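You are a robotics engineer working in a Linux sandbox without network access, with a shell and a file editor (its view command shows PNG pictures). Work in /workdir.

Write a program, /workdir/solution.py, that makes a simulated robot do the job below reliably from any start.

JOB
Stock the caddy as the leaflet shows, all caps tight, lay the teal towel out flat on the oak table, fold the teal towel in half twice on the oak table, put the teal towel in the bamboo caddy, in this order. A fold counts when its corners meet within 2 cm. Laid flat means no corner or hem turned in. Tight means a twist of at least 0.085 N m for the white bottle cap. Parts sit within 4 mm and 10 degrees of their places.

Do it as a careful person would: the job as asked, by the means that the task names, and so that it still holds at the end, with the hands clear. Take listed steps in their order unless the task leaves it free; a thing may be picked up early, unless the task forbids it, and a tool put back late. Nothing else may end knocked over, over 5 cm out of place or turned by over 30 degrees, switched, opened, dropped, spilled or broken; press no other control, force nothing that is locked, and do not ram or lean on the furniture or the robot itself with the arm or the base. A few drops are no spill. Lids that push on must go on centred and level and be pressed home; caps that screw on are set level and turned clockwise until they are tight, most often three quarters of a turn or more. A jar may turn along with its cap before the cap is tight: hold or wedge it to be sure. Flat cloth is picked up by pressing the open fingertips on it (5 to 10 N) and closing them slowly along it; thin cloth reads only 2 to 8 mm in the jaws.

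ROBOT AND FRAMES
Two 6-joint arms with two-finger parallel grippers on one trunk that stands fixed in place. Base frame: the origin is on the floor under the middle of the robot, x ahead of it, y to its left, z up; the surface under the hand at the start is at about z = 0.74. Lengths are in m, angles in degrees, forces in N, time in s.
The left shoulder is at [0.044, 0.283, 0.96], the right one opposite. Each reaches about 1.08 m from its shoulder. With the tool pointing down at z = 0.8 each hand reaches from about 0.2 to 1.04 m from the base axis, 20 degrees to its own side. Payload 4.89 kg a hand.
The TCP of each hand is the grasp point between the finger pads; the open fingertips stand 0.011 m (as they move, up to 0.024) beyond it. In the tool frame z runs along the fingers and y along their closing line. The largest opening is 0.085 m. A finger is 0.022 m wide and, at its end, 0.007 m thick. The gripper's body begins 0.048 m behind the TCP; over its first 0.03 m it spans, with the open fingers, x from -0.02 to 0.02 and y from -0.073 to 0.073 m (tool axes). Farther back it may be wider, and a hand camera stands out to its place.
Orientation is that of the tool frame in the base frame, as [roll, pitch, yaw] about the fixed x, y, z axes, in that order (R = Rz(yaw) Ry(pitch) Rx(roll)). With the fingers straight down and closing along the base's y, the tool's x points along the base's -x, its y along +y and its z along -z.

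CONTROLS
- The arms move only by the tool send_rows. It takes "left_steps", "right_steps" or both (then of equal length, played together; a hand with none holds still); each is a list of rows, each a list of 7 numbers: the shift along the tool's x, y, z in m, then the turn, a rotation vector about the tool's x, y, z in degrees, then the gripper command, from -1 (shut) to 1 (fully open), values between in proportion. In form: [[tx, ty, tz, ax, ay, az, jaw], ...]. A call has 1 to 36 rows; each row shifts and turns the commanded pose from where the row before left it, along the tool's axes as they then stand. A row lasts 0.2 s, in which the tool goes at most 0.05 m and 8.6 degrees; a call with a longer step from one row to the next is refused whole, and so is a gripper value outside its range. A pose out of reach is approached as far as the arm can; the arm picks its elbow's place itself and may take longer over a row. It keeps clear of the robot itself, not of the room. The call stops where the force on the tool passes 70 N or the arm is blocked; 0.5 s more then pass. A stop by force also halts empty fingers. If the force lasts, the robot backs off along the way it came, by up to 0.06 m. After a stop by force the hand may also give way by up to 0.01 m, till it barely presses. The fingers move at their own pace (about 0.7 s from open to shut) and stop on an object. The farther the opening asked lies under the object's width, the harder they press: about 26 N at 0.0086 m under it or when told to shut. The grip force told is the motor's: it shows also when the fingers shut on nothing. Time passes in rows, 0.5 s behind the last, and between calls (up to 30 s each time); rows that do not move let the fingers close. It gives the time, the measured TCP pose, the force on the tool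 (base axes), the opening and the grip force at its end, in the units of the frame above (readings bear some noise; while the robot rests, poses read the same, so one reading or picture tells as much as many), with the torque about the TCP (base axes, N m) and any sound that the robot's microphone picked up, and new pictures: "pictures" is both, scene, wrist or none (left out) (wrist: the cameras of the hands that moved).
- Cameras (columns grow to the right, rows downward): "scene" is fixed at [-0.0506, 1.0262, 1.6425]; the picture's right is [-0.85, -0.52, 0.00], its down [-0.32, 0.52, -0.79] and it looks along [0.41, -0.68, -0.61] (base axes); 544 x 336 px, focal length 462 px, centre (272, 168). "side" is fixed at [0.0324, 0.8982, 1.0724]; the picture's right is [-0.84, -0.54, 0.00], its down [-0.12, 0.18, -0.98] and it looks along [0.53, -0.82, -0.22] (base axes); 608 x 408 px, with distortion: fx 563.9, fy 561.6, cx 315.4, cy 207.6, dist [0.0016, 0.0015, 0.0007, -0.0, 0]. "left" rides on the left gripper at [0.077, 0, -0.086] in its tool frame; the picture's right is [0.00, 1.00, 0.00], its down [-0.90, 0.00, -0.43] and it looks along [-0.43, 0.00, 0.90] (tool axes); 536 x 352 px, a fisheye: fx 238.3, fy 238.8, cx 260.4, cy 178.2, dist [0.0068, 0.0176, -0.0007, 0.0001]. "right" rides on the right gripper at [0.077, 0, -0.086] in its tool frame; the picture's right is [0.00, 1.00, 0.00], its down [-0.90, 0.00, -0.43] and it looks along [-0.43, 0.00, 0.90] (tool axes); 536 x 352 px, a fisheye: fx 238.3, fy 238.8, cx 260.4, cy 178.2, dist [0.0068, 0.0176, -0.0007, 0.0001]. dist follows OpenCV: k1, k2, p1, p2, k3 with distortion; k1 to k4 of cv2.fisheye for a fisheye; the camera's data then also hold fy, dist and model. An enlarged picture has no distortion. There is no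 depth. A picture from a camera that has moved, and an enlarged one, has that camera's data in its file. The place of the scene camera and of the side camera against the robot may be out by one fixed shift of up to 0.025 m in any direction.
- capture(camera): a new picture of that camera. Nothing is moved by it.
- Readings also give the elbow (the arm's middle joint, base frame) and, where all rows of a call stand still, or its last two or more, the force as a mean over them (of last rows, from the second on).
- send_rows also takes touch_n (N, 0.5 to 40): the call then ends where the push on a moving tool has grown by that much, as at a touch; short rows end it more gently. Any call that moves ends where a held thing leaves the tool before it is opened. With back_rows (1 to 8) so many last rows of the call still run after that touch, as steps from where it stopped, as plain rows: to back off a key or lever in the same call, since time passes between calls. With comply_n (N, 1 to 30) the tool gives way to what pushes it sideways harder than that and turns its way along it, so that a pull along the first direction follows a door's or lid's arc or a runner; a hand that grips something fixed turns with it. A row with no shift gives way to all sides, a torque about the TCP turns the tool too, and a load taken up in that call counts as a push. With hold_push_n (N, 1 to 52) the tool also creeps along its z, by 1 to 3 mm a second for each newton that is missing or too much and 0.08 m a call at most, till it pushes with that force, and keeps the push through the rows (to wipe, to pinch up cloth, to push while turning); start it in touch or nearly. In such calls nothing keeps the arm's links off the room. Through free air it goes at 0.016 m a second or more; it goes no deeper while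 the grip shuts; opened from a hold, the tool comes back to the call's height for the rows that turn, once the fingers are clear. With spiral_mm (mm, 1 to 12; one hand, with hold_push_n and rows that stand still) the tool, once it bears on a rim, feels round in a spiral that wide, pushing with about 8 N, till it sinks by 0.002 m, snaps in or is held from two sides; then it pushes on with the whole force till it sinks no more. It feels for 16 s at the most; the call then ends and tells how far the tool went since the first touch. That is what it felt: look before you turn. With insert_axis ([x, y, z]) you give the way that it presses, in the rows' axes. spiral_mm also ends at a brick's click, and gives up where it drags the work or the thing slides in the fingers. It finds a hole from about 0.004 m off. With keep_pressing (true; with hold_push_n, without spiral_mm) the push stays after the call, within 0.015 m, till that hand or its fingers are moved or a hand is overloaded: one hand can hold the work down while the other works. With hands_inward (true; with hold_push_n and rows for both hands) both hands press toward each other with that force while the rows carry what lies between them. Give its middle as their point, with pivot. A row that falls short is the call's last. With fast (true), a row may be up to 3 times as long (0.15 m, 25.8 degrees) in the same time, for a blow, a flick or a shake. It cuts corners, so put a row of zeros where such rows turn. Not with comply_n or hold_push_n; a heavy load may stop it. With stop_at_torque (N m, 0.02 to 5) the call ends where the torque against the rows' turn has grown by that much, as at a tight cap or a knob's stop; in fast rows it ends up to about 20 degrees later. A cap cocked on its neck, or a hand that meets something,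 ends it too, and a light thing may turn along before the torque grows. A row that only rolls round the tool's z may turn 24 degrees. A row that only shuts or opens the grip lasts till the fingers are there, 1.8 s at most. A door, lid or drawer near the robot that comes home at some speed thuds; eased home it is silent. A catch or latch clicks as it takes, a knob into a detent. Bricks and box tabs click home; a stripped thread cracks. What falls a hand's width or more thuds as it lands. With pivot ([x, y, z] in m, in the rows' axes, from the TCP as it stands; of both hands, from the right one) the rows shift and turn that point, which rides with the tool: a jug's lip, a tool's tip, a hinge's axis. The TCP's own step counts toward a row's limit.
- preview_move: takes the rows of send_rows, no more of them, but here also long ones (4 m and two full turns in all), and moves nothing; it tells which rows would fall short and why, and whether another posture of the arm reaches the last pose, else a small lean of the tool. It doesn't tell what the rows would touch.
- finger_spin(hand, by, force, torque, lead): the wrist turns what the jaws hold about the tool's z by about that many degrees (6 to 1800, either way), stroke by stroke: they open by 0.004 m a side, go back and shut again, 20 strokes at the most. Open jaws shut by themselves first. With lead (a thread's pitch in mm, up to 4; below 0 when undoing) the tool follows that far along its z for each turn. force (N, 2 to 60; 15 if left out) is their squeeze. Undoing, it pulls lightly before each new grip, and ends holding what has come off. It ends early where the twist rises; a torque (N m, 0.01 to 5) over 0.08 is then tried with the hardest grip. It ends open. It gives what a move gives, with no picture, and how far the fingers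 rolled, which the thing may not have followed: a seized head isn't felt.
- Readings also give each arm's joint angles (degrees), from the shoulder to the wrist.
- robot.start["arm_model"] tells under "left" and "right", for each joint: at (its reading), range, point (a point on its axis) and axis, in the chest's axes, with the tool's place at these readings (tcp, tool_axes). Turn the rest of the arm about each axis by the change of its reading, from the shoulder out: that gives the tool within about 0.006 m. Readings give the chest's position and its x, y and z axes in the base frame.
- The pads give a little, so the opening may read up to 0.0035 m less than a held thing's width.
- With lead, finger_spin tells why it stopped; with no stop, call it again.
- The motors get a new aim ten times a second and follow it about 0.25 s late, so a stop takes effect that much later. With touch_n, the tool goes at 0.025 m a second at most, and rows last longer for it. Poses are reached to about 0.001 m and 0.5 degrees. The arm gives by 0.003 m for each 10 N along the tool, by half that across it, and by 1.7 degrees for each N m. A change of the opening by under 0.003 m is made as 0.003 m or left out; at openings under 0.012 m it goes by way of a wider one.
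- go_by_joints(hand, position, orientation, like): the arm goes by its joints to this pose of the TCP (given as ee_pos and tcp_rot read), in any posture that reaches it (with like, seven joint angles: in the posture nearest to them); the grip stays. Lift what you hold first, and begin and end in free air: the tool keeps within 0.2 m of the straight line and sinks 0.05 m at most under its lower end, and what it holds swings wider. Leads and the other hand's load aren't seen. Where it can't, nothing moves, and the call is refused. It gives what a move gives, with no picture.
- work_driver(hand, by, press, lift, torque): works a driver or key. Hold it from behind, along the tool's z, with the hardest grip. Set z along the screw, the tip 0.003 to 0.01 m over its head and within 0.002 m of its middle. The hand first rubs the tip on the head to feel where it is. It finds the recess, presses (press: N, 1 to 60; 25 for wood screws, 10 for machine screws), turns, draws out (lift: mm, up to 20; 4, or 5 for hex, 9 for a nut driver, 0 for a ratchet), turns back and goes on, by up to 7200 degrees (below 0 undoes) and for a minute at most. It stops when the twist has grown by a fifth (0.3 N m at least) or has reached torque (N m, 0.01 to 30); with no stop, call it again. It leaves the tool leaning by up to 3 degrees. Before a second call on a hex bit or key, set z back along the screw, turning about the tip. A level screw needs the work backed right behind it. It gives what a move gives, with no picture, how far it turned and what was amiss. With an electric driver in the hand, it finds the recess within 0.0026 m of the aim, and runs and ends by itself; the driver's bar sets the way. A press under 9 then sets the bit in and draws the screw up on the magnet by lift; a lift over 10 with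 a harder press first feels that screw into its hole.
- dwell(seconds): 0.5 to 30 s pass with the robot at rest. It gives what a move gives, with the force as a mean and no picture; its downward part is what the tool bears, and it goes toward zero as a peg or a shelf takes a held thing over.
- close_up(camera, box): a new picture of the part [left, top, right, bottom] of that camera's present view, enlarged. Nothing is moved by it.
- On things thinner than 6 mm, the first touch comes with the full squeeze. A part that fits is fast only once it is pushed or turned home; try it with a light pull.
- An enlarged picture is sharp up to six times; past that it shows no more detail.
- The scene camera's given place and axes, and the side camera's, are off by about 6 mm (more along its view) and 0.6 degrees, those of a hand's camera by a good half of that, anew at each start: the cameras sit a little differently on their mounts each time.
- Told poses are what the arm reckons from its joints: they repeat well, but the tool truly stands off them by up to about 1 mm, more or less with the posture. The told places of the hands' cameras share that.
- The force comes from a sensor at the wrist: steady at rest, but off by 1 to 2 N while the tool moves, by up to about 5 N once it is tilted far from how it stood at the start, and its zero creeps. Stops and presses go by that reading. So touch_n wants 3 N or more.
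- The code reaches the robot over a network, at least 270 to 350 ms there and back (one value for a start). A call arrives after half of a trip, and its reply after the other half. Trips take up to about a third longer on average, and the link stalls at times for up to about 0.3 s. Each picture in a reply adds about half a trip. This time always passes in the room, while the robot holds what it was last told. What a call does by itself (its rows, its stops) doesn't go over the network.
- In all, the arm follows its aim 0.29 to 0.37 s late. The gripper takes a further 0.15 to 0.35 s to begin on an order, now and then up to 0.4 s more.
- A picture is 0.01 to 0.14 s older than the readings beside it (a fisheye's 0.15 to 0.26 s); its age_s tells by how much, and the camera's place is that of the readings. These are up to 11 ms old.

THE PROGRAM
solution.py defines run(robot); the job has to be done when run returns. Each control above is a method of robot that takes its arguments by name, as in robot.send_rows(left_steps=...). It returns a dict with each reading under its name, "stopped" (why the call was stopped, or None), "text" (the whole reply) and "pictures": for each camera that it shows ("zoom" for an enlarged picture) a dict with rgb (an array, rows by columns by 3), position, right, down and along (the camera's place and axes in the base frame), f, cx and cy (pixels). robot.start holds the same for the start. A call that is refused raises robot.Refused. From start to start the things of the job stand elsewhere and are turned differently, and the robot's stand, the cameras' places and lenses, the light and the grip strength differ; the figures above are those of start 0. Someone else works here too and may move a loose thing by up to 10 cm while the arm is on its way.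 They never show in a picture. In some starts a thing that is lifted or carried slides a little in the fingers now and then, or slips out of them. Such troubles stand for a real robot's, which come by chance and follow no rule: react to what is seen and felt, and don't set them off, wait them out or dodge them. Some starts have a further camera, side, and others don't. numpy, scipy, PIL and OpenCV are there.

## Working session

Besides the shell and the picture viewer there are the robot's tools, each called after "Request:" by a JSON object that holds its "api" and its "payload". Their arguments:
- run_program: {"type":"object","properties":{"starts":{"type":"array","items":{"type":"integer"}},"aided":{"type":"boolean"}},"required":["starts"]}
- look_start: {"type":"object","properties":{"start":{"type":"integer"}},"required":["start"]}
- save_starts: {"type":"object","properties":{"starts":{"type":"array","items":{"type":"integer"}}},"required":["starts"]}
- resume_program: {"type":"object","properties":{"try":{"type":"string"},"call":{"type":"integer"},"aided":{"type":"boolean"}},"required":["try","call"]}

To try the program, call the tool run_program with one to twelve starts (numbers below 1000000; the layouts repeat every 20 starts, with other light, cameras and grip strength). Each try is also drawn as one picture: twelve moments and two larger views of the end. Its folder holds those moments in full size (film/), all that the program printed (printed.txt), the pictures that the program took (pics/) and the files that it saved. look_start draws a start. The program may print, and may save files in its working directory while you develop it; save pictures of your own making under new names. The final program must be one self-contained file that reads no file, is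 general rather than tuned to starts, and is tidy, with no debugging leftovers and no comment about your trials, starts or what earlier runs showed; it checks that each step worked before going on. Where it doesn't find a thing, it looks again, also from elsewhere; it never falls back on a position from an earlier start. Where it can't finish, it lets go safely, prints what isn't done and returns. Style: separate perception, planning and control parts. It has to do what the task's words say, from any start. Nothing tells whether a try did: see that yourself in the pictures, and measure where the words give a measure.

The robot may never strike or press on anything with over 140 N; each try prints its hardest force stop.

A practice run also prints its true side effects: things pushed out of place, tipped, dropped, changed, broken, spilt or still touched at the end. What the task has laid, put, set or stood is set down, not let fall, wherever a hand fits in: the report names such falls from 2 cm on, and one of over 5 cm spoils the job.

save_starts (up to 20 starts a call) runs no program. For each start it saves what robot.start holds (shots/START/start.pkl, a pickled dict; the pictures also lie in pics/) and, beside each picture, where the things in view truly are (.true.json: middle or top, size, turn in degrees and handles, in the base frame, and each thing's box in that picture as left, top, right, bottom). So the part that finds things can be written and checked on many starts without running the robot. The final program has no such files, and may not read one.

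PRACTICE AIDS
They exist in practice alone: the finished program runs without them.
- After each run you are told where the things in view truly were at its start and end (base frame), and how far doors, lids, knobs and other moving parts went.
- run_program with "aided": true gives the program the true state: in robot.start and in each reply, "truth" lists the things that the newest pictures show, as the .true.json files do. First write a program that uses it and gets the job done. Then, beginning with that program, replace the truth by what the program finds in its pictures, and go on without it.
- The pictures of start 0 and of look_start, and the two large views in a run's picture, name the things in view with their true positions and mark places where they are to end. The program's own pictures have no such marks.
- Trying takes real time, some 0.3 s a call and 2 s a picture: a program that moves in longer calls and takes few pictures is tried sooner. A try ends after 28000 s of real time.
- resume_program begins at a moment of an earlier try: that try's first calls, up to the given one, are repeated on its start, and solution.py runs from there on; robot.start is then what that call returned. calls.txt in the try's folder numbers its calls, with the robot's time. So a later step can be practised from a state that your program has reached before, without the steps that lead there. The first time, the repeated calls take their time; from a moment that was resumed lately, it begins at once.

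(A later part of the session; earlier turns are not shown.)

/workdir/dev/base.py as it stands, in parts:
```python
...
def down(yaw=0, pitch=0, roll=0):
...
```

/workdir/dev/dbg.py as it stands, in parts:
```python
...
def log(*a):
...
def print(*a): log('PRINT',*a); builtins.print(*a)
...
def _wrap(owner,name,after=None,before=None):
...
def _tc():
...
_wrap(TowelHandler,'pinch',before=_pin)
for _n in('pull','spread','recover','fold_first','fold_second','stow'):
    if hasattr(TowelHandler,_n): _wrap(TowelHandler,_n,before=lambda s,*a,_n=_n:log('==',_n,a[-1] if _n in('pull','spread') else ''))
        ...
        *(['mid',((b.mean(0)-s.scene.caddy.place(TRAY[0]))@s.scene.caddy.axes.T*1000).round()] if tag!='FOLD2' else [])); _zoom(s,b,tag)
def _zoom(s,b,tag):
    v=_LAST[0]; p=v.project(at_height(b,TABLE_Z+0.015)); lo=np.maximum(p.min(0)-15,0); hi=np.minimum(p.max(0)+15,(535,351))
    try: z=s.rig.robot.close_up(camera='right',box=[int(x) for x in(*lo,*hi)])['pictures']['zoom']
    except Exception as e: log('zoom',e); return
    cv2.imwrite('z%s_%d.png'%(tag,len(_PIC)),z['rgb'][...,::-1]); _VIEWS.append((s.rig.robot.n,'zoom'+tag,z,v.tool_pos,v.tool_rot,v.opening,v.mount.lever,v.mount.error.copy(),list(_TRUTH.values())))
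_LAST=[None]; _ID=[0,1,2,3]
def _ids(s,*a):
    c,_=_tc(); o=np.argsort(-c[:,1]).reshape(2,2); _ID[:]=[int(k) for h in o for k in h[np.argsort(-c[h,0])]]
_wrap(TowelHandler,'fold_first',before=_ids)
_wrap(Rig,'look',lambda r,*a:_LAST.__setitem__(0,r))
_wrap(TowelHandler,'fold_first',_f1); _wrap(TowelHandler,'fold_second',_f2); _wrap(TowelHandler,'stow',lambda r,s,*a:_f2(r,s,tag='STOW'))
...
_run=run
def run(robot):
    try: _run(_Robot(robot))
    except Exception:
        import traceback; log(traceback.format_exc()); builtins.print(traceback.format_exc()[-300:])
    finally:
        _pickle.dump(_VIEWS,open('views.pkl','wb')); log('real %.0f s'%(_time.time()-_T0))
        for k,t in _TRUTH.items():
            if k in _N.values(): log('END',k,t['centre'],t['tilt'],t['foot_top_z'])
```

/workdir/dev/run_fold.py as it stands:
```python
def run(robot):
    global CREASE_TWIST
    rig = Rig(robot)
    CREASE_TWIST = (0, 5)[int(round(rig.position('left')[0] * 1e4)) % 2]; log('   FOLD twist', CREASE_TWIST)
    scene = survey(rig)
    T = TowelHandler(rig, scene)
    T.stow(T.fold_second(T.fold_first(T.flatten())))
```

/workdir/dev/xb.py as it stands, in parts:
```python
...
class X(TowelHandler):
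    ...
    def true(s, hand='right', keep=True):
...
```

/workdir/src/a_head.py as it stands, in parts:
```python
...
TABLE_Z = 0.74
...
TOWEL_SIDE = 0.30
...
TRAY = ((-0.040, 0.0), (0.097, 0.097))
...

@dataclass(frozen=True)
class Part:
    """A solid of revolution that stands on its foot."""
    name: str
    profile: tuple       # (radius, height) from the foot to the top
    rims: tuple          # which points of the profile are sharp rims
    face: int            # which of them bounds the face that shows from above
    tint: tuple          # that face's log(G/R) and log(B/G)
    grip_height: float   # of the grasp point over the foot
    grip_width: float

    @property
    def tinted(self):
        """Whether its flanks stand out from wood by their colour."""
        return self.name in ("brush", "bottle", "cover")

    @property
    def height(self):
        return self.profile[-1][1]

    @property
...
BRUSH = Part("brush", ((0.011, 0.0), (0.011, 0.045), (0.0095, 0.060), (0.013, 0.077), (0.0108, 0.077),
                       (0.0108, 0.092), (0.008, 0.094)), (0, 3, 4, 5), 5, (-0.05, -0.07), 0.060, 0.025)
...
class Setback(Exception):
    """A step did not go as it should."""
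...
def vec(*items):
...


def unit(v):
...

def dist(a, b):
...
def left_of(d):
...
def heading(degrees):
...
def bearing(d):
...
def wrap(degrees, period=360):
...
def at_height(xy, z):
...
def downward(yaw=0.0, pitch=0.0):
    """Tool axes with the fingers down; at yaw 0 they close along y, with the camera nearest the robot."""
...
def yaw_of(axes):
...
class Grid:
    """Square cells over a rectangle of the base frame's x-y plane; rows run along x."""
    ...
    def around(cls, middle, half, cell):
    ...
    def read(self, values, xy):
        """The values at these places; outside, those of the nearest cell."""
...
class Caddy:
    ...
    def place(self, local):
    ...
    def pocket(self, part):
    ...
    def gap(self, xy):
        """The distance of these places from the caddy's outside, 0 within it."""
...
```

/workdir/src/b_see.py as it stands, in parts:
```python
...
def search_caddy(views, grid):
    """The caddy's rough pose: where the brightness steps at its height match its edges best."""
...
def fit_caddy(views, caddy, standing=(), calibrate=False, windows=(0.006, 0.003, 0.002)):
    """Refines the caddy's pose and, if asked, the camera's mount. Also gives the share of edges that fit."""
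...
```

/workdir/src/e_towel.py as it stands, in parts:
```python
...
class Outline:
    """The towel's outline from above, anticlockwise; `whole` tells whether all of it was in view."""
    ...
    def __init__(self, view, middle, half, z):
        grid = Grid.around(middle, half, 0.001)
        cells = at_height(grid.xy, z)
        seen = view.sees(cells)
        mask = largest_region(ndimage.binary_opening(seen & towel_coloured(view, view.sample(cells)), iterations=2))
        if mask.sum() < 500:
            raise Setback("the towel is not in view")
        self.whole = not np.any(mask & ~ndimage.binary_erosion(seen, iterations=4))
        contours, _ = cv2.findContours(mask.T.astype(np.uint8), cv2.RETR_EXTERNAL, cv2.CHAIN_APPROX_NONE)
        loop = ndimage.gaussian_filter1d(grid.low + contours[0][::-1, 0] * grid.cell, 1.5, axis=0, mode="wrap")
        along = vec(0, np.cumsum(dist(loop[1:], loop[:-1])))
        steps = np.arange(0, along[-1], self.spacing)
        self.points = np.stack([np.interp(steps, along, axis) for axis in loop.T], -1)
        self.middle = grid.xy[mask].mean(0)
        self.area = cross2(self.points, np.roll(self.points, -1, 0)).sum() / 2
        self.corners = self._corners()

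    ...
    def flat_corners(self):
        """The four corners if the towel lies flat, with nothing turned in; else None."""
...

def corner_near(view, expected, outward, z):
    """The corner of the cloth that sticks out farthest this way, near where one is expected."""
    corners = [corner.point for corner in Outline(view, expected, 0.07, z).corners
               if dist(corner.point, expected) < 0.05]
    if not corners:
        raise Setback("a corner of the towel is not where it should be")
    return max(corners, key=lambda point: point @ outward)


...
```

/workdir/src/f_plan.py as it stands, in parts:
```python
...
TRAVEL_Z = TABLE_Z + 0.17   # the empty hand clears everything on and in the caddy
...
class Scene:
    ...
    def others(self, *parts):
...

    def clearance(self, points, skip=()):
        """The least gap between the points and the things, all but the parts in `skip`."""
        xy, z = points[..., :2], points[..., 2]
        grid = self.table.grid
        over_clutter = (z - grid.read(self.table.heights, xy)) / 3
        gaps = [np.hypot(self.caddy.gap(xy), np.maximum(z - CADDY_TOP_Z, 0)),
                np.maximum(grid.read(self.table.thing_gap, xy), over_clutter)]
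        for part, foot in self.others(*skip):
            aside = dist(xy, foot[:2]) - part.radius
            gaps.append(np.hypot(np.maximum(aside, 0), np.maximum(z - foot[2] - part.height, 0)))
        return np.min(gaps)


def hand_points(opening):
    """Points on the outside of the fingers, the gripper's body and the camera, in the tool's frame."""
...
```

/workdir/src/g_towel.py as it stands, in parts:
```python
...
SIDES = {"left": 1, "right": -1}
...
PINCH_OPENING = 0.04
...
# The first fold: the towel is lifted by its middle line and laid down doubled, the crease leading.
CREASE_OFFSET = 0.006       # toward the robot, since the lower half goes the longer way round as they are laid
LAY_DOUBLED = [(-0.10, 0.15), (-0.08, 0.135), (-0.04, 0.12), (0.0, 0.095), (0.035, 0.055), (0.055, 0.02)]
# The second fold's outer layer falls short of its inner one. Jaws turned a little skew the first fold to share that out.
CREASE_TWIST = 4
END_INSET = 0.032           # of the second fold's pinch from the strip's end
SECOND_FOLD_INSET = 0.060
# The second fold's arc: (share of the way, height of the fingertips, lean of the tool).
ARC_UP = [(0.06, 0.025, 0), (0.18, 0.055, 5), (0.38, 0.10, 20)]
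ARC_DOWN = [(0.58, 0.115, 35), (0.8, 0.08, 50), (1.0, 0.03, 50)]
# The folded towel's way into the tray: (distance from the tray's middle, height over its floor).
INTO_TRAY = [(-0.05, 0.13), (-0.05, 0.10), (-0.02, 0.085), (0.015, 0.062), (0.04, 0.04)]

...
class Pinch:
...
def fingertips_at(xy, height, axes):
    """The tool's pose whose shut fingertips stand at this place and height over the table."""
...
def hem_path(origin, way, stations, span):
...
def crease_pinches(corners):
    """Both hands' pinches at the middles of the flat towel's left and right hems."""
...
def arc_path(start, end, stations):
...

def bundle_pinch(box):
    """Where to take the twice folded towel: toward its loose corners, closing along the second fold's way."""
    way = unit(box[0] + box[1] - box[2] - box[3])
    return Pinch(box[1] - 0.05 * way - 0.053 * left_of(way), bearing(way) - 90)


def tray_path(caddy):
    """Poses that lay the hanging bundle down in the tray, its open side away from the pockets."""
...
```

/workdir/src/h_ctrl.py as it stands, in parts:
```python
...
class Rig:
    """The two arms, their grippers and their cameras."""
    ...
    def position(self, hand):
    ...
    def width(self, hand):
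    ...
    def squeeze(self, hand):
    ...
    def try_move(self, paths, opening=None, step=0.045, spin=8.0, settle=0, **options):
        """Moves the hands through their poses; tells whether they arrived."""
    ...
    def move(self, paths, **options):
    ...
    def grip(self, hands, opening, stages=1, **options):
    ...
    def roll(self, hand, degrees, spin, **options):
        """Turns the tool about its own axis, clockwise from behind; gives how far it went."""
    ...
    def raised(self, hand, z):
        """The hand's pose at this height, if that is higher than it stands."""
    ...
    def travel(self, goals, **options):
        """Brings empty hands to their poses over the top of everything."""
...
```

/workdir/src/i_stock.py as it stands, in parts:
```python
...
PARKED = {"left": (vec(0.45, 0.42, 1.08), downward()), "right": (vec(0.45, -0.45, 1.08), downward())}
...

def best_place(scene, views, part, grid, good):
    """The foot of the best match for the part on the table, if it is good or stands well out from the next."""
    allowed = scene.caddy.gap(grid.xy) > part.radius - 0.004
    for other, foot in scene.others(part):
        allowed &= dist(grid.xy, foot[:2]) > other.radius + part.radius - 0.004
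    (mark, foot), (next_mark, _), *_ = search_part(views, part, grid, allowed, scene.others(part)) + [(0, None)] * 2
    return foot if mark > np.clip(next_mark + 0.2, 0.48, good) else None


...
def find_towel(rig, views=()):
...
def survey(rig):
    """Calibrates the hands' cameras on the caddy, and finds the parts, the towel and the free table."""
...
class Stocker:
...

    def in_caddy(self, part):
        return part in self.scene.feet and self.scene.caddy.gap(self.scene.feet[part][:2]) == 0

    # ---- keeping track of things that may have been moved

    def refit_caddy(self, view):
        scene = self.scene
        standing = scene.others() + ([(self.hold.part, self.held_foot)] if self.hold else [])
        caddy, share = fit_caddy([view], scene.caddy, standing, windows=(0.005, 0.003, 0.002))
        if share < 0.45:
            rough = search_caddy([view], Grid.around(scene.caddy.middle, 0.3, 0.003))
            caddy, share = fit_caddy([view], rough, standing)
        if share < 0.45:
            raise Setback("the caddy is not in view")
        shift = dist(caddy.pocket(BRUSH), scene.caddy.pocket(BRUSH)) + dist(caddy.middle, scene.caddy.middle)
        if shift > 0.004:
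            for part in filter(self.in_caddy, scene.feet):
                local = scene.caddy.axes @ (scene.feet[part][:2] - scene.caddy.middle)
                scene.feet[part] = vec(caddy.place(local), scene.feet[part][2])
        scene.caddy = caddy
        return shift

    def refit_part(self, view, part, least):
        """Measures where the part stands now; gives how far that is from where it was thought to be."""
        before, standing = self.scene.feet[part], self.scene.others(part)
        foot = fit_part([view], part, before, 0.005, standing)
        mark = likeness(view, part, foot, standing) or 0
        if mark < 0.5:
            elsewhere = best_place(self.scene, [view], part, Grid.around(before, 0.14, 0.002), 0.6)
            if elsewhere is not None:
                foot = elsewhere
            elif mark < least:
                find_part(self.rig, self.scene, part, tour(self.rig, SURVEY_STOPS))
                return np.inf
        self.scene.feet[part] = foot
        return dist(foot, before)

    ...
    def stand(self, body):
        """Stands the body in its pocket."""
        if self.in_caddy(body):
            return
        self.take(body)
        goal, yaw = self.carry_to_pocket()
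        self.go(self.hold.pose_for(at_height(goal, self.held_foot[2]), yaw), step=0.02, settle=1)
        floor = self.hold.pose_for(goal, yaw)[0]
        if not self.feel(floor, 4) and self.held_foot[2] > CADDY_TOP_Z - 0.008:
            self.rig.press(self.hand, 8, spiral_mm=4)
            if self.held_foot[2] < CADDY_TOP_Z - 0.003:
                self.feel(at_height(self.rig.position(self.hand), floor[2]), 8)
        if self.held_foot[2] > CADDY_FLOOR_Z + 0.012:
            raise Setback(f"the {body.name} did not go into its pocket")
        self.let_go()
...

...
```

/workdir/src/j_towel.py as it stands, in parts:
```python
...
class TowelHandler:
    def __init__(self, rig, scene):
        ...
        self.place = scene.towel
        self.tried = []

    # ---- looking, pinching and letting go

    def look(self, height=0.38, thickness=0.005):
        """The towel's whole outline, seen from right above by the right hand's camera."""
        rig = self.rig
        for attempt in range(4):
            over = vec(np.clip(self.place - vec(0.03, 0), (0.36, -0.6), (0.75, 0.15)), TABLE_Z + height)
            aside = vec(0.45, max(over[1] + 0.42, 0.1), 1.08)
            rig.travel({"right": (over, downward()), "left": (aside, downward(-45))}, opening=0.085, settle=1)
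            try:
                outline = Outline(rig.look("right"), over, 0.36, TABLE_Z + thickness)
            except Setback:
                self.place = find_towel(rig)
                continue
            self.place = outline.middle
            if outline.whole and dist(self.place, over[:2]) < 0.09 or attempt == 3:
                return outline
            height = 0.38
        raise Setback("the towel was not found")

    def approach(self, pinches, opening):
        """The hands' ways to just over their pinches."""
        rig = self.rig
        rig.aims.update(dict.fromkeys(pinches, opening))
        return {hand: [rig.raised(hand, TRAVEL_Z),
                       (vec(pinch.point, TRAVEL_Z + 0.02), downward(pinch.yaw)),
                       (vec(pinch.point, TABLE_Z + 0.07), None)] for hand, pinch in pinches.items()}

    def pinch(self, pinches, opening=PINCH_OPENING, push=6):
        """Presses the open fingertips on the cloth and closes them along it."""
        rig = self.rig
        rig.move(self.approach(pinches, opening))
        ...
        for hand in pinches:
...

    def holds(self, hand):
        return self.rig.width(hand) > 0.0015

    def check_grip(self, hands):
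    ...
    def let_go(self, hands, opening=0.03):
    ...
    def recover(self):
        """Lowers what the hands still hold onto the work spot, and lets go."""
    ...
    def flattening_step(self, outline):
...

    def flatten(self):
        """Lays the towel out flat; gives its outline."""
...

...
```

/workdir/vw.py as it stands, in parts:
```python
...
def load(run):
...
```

```bash
cd /workdir && python3 - <<'P'
import re
def sub(f,a,b,n=1):
    s=open(f).read(); assert s.count(a)>=1,(f,a); open(f,'w').write(s.replace(a,b) if n==0 else s.replace(a,b,n))
# shared caddy refit
s=open('src/i_stock.py').read()
old=s[s.index('    def refit_caddy(self, view):'):s.index('    def refit_part(')]
s=s.replace(old,'''    def refit_caddy(self, view):
        return refit_caddy(self.scene, view, [(self.hold.part, self.held_foot)] if self.hold else [])

''')
s=s.replace('''def best_place(''','''def refit_caddy(scene, view, held=()):
    """Measures where the caddy stands now; gives how far that is from where it was thought to be."""
    standing = scene.others() + list(held)
    caddy, share = fit_caddy([view], scene.caddy, standing, windows=(0.005, 0.003, 0.002))
    if share < 0.45:
        rough = search_caddy([view], Grid.around(scene.caddy.middle, 0.3, 0.003))
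        caddy, share = fit_caddy([view], rough, standing)
    if share < 0.45:
        raise Setback("the caddy is not in view")
    shift = dist(caddy.pocket(BRUSH), scene.caddy.pocket(BRUSH)) + dist(caddy.middle, scene.caddy.middle)
    if shift > 0.004:
        for part in filter(scene.in_caddy, scene.feet):
            local = scene.caddy.axes @ (scene.feet[part][:2] - scene.caddy.middle)
            scene.feet[part] = vec(caddy.place(local), scene.feet[part][2])
    scene.caddy = caddy
    return shift


def best_place(''')
s=s.replace('''    def in_caddy(self, part):
        return part in self.scene.feet and self.scene.caddy.gap(self.scene.feet[part][:2]) == 0

''','').replace('self.in_caddy(','self.scene.in_caddy(')
open('src/i_stock.py','w').write(s)
sub('src/f_plan.py','''    def clearance(''','''    def in_caddy(self, part):
        return part in self.feet and self.caddy.gap(self.feet[part][:2]) == 0

    def clearance(''')
sub('src/e_towel.py','''        self.middle = grid.xy[mask].mean(0)
''','''        self.middle = grid.xy[mask].mean(0)
        self.inner = grid.xy[::8, ::8][ndimage.distance_transform_edt(mask)[::8, ::8] * grid.cell > 0.02]
''')
sub('src/e_towel.py','''def corner_near(''','''@dataclass(frozen=True)
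class Fold:
    """What the towel's outline is like when a fold has come out right."""
    name: str
    thickness: float
    width: tuple     # least and most
    length: tuple

    def fits(self, outline, box):
        sides = dist(box, np.roll(box, -1, 0))
        limits = np.array([self.width, self.length] * 2)
        filled = outline.area / (sides[::2].mean() * sides[1::2].mean())
        return outline.whole and np.all((limits[:, 0] < sides) & (sides < limits[:, 1])) and 0.95 < filled < 1.06


STRIP = Fold("first fold", 0.01, (0.135, 0.160), (0.285, 0.315))
SQUARE = Fold("second fold", 0.02, (0.135, 0.170), (0.128, 0.168))


def corner_near(''')
sub('src/g_towel.py','CREASE_OFFSET = 0.006 ','CREASE_OFFSET = 0.009 ')
sub('src/g_towel.py','CREASE_TWIST = 4','CREASE_TWIST = 10')
sub('src/g_towel.py','END_INSET = 0.032 ','END_INSET = 0.046 ')
sub('src/g_towel.py','SECOND_FOLD_INSET = 0.060','SECOND_FOLD_INSET = 0.066')
sub('src/g_towel.py','INTO_TRAY = [(-0.05, 0.13), (-0.05, 0.10), (-0.02, 0.085), (0.015, 0.062), (0.04, 0.04)]','INTO_TRAY = [(-0.072, 0.13), (-0.072, 0.10), (-0.042, 0.085), (-0.007, 0.062), (0.018, 0.04)]')
sub('src/g_towel.py','box[1] - 0.05 * way - 0.053','box[1] - 0.056 * way - 0.053')
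s=open('src/g_towel.py').read()
s=s.replace('''def bundle_pinch(box):''','''def end_pinch(box):
    """Where to take the strip's right end, closing along the strip."""
    way = unit(box[0] + box[1] - box[2] - box[3])
    return Pinch(box[2:].mean(0) + END_INSET * way, bearing(way) - 90)


def bundle_pinch(box):''')
s+='''

def rescue_pinch(scene, outline):
    """Where to take a towel that lies in or on the caddy: on level ground, in its middle, clear of the parts."""
    caddy = scene.caddy
    in_tray = np.abs((outline.inner - caddy.place(TRAY[0])) @ caddy.axes.T).max(1) < TRAY[1][0] - 0.04
    level = outline.inner[in_tray | (caddy.gap(outline.inner) > 0.04)]
    axes = downward(wrap(caddy.yaw, 180))
    for point in level[np.argsort(dist(level, outline.middle))]:
        if scene.clearance(fingertips_at(point, 0.04, axes)[0] + hand_points(0.05) @ axes.T) > 0.006:
            return Pinch(point, yaw_of(axes))
    raise Setback("the towel cannot be pinched where it lies")
'''
open('src/g_towel.py','w').write(s)

s=open('src/j_towel.py').read()
a=s.index('    def look('); b=s.index('    def approach(')
s=s[:a]+'''    def look(self, height=0.38, thickness=0.005):
        """The towel's whole outline, seen from right above by the nearer hand's camera."""
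        rig = self.rig
        for attempt in range(4):
            hand, other = ("left", "right") if self.place[1] > 0.08 else ("right", "left")
            over = vec(np.clip(self.place + vec(0.08 - 0.27 * height, 0), (0.36, -0.6), (0.75, 0.6)), TABLE_Z + height)
            aside = vec(0.45, SIDES[other] * max(SIDES[other] * over[1] + 0.42, 0.1), 1.08)
            rig.travel({hand: (over, downward()), other: (aside, downward(45 * SIDES[hand]))}, opening=0.085, settle=1)
            self.view = rig.look(hand)
            try:
                outline = Outline(self.view, over, 0.36, TABLE_Z + thickness)
            except Setback:
                self.place = find_towel(rig)
                continue
            self.place = outline.middle
            if outline.whole and dist(self.place, over[:2]) < 0.09 or attempt == 3:
                return outline
            height = 0.38
        raise Setback("the towel was not found")

    def inspect(self, fold, toward=vec(0, 1)):
        """The folded towel's corners, if its outline shows that the fold has come out right."""
        outline = self.look(0.27, fold.thickness)
        box = outline.box(toward)
        if not fold.fits(outline, box):
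            raise Setback(f"the {fold.name} is not neat")
        return box

'''+s[b:]
a=s.index('    def pinch('); b=s.index('    def holds(')
s=s[:a]+'''    def pinch(self, pinches, opening=PINCH_OPENING, push=6, firm=True):
        """Presses the open fingertips on the cloth and closes them along it."""
        rig = self.rig
        rig.move(self.approach(pinches, opening))
        for hand, pinch in pinches.items():
            rig.try_move({hand: [(vec(pinch.point, TABLE_Z + 0.012), None)]}, touch_n=4)
        rig.grip(pinches, 0.0, hold_push_n=push)
        for hand in pinches:
            if firm and self.holds(hand) and rig.squeeze(hand) < 15:
                rig.grip([hand], 0.02)
                rig.grip([hand], 0.0)
        self.check_grip(pinches)

    def pinch_layers(self, hand, pinch, layers, opening, push):
        """Pinches the folded towel; unless all its layers came along, smooths it out again and says no."""
        self.pinch({hand: pinch}, opening, push)
        if self.rig.width(hand) > 0.0035 * layers:
            return True
        self.smooth_out(hand, opening)
        return False

    def smooth_out(self, hand, opening):
        """Lets go by drawing the fingertips apart on the cloth, which takes the pinched ridge out."""
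        self.rig.grip([hand], opening, stages=8, hold_push_n=7)
        self.rig.move({hand: [self.rig.raised(hand, TRAVEL_Z + 0.03)]}, step=0.025)

'''+s[b:]
a=s.index('    def flatten(self):')
s=s[:a]+'''    def fetch(self, outline):
        """Brings the towel from the caddy back onto the work spot."""
        rig = self.rig
        rig.travel({"right": PARKED["right"]})
        self.pinch({"left": rescue_pinch(self.scene, outline)}, opening=0.05, push=14)
        rig.move({"left": [rig.raised("left", TABLE_Z + 0.36)]}, step=0.025)
        self.recover()

    def shake_out(self, outline):
        """Opens up a folded towel: lifts it by its top layer, so that the others fall away, and trails it down."""
        rig = self.rig
        pinch = Pinch(outline.inner[dist(outline.inner, outline.middle).argmin()], 0)
        rig.travel({"left": PARKED["left"]})
        self.pinch({"right": pinch}, opening=0.03, push=5)
        rig.move({"right": [rig.raised("right", TABLE_Z + 0.36)]}, step=0.03)
        self.recover()

    def flatten(self, folded):
        """Lays the towel out flat; gives its corners."""
        for step in range(18):
            outline = self.look()
            corners = outline.flat_corners()
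            if corners is not None:
                return corners
            try:
                if np.mean(self.scene.caddy.gap(outline.points) == 0) > 0.1:
                    self.fetch(outline)
                elif folded or step % 7 == 6:
                    folded = False
                    self.shake_out(outline)
                else:
                    self.flattening_step(outline)
            except Setback as setback:
                print("setback:", setback)
                self.recover()
        raise Setback("the towel did not come to lie flat")

    # ---- folding

    def fold_first(self, corners):
        """Lifts the towel by its middle line, so that the halves fall together, and lays it down doubled."""
        rig = self.rig
        pinches = crease_pinches(corners)
        self.pinch(pinches, opening=CREASE_OPENING, push=CREASE_PUSH, firm=False)
        span = dist(*(pinch.point for pinch in pinches.values()))
        laying = hem_path(self.spot, 1, LAY_DOUBLED, span)
        rig.move({hand: [rig.raised(hand, TABLE_Z + 0.13), laying[hand][0]] for hand in SIDES}, step=0.02, settle=2)
        self.check_grip(SIDES)
        rig.move(laying, step=0.015)
        self.check_grip(SIDES)
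        self.let_go(SIDES)
        self.place = self.spot

    def fold_second(self):
        """Takes both layers at the strip's right end and turns that half over onto the other."""
        rig = self.rig
        for push in (12, 15, 18):
            box = self.inspect(STRIP)
            pinch = end_pinch(box)
            if self.pinch_layers("right", pinch, 2, 0.045, push):
                break
        else:
            raise Setback("the fingers did not take both layers")
        start, end, way = pinch.point, box[:2].mean(0), heading(pinch.yaw + 90)
        rig.move({"right": arc_path(start, end - (SECOND_FOLD_INSET + 0.016) * way, ARC_UP)}, step=0.02, settle=1)
        view = rig.look("right")
        end = np.mean([corner_near(view, corner - 0.016 * way, unit(corner - end) + way, TABLE_Z + 0.01)
                       for corner in box[:2]], axis=0)
        rig.move({"right": arc_path(start, end - SECOND_FOLD_INSET * way, ARC_DOWN)}, step=0.015)
        self.check_grip(["right"])
        self.let_go(["right"], opening=0.025)
        self.place = end - TOWEL_SIDE / 4 * way

    # ---- putting it in the caddy

    def take_bundle(self):
        for push in (16, 19, 22):
            pinch = bundle_pinch(self.inspect(SQUARE))
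            self.rig.travel({"right": (vec(0.45, min(pinch.point[1] - 0.35, -0.45), 1.08), downward())})
            if self.pinch_layers("left", pinch, 4, 0.07, push):
                return
        raise Setback("the fingers did not take all four layers")

    def stow(self):
        """Carries the folded towel over, looking for the caddy on the way, and lays it in the tray."""
        rig, scene = self.rig, self.scene
        self.take_bundle()
        high, start = TABLE_Z + 0.27, rig.position("left")[:2]
        beside = scene.caddy.middle + 0.22 * unit(start - scene.caddy.middle)
        rig.move({"left": [rig.raised("left", high), (vec(beside, high), None)]}, step=0.025, settle=1)
        refit_caddy(scene, rig.look("left"))
        path = tray_path(scene.caddy)
        rig.move({"left": [(at_height(path[0][0], high), path[0][1])]}, step=0.025)
        self.check_grip(["left"])
        rig.move({"left": path}, step=0.015)
        rig.try_move({"left": [(rig.position("left") + vec(-0.012 * scene.caddy.axes[1], -0.04), None)]}, touch_n=6)
        self.smooth_out("left", 0.08)
        self.place = scene.caddy.place(TRAY[0])
        box = self.inspect(STOWED, scene.caddy.axes[1])
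        if np.abs((box - scene.caddy.place(TRAY[0])) @ scene.caddy.axes.T).max() > TRAY[1][0] + 0.008:
            raise Setback("the towel is not wholly in the tray")

    def fold_and_stow(self):
        corners = self.flatten(self.folded)
        self.folded = True
        self.fold_first(corners)
        self.fold_second()
        self.stow()
'''
s=s.replace('''        self.tried = []

    # ---- looking''','''        self.tried = []
        self.folded = False

    # ---- looking''')
open('src/j_towel.py','w').write(s)
sub('src/e_towel.py','''(0.128, 0.168))
''','''(0.128, 0.168))
STOWED = Fold("folded towel in the tray", 0.03, (0.135, 0.170), (0.125, 0.168))
''')
sub('src/g_towel.py','CREASE_OFFSET = 0.009','CREASE_OPENING, CREASE_PUSH = 0.04, 8\nCREASE_OFFSET = 0.009')

s=open('dev/dbg.py').read()
a=s.index("for _n in('pull'"); b=s.index("def _zoom(")
s=s[:a]+'''for _n in('pull','spread','recover','fold_first','fold_second','stow','fetch','shake_out'):
    if hasattr(TowelHandler,_n): _wrap(TowelHandler,_n,before=lambda s,*a,_n=_n:log('==',_n,a[-1] if _n in('pull','spread') else ''))
def _spread(c): return max(dist(a[:2],b[:2]) for a in c for b in c)
_mm=lambda x:str((np.array(x)*1000).round().astype(int).tolist()).replace(' ','')
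_H=[None]
_wrap(TowelHandler,'__init__',lambda r,s,*a:_H.__setitem__(0,s))
def _fits(r,f,o,b):
    s=_H[0]; c,_=_tc(); sides=dist(b,np.roll(b,-1,0)); tail=['box',_mm(sides),'fill %.2f'%(o.area/sides[::2].mean()/sides[1::2].mean()),'ok' if r else 'NO']
    if f is STRIP:
        L,R=c[_ID[:2]],c[_ID[2:]]; tag='FOLD1'; log('  ',tag,'L',_mm(L[1]-L[0]),'R',_mm(R[1]-R[0]),*tail)
    else:
        tag='FOLD2' if f is SQUARE else 'STOW'; c=c[np.array(_ID)[[0,1,3,2]]]; way=unit(b[0]+b[1]-b[2]-b[3])
        log('  ',tag,'spread %.0f/%.0f'%(1000*_spread(c),1000*max(dist(a,b) for a in c for b in c)),_mm(np.c_[(c[1:,:2]-c[0,:2])@np.array([-left_of(way),way]).T,c[1:,2]-c[0,2]]),*tail,
            *(['mid',_mm((b.mean(0)-s.scene.caddy.place(TRAY[0]))@s.scene.caddy.axes.T)] if tag!='FOLD2' else []))
    _zoom(s,b,tag)
_wrap(Fold,'fits',_fits)
def _pl(r,s,hand,pinch,layers,*a): log('   LAYERS',layers,r,_W[0],a)
_W=[0]; _wrap(TowelHandler,'pinch',lambda r,s,p,*a,**k:_W.__setitem__(0,[(s.rig.width(h),s.rig.squeeze(h)) for h in p])); _wrap(TowelHandler,'pinch_layers',_pl)
def _hang(r,s,hands):
    if _HANG[0] and s.rig.position('left')[2]>TABLE_Z+0.15:
        _HANG[0]=0; s.rig.look('right'); c,_=_tc(); L,R=c[_ID[:2]],c[_ID[2:]]; log('   HANG',_W[0],'L',_mm(L[1]-L[0]),'R',_mm(R[1]-R[0]),_mm(c[_ID,2]-TABLE_Z))
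_HANG=[0]; _wrap(TowelHandler,'check_grip',_hang); _wrap(TowelHandler,'fold_first',before=lambda *a:_HANG.__setitem__(0,1))
'''+s[b:]
s=s.replace("close_up(camera='right',","close_up(camera=_CAM[0],").replace("_wrap(Rig,'look',lambda r,*a:_LAST.__setitem__(0,r))","_CAM=['right']; _wrap(Rig,'look',lambda r,rig,h:(_LAST.__setitem__(0,r),_CAM.__setitem__(0,h)))")
s=re.sub(r"_wrap\(TowelHandler,'fold_first',_f1\).*\n","",s)
s=s.replace("def _ids(s,*a):\n    c,_=_tc();","def _ids(s,seen):\n    c,_=_tc(); log('   FLAT err',_mm([p-c[dist(c[:,:2],p).argmin(),:2] for p in seen]),'sides',_mm(dist(seen,np.roll(seen,-1,0))));")
open('dev/dbg.py','w').write(s)
open('dev/run_fold.py','w').write('''def run(robot):
    global CREASE_OPENING, CREASE_PUSH
    rig = Rig(robot)
    k = int(round(rig.position('left')[0] * 1e4))
    scene = survey(rig)
    T = TowelHandler(rig, scene)
    for cycle in range(2):
        CREASE_OPENING, CREASE_PUSH = ((0.04, 8), (0.03, 6))[(k + cycle) % 2]; log('   FOLD variant', CREASE_OPENING, CREASE_PUSH)
        try:
            T.fold_and_stow()
        except Setback as e:
            print('failed', e); T.recover()
''')
P
./mk.sh run_fold.py dbg.py; python3 - <<'P'
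import json,glob
for k in range(20):
    for f in glob.glob(f'/workdir/shots/{k}/pics/*scene.true.json')+glob.glob(f'/workdir/shots/{k}/*scene.true.json'):
        d=json.load(open(f)); d=d if isinstance(d,list) else d.get('things',d)
        for t in d:
            if t['name']=='bamboo caddy' and 'centre' in t: print(k,t['centre'][:2],round((t['yaw']+90+180)%360-180),end=' | ')
        break
P
```

```text
0 [0.428, 0.175] 0 | 1 [0.407, 0.106] 4 | 2 [0.478, 0.175] 0 | 3 [0.528, 0.225] 0 | 5 [0.478, 0.125] 0 | 6 [0.428, 0.175] 0 | 7 [0.428, 0.125] 0 | 8 [0.478, 0.125] 0 | 9 [0.428, 0.275] 0 | 10 [0.578, 0.125] 0 | 11 [0.528, 0.125] 0 | 13 [0.478, 0.225] 0 | 14 [0.42, 0.046] 106 | 15 [0.428, 0.175] 0 | 16 [0.428, 0.125] 0 | 17 [0.427, 0.047] 98 | 18 [0.478, 0.225] 0 | 19 [0.494, 0.138] 100 | 
```

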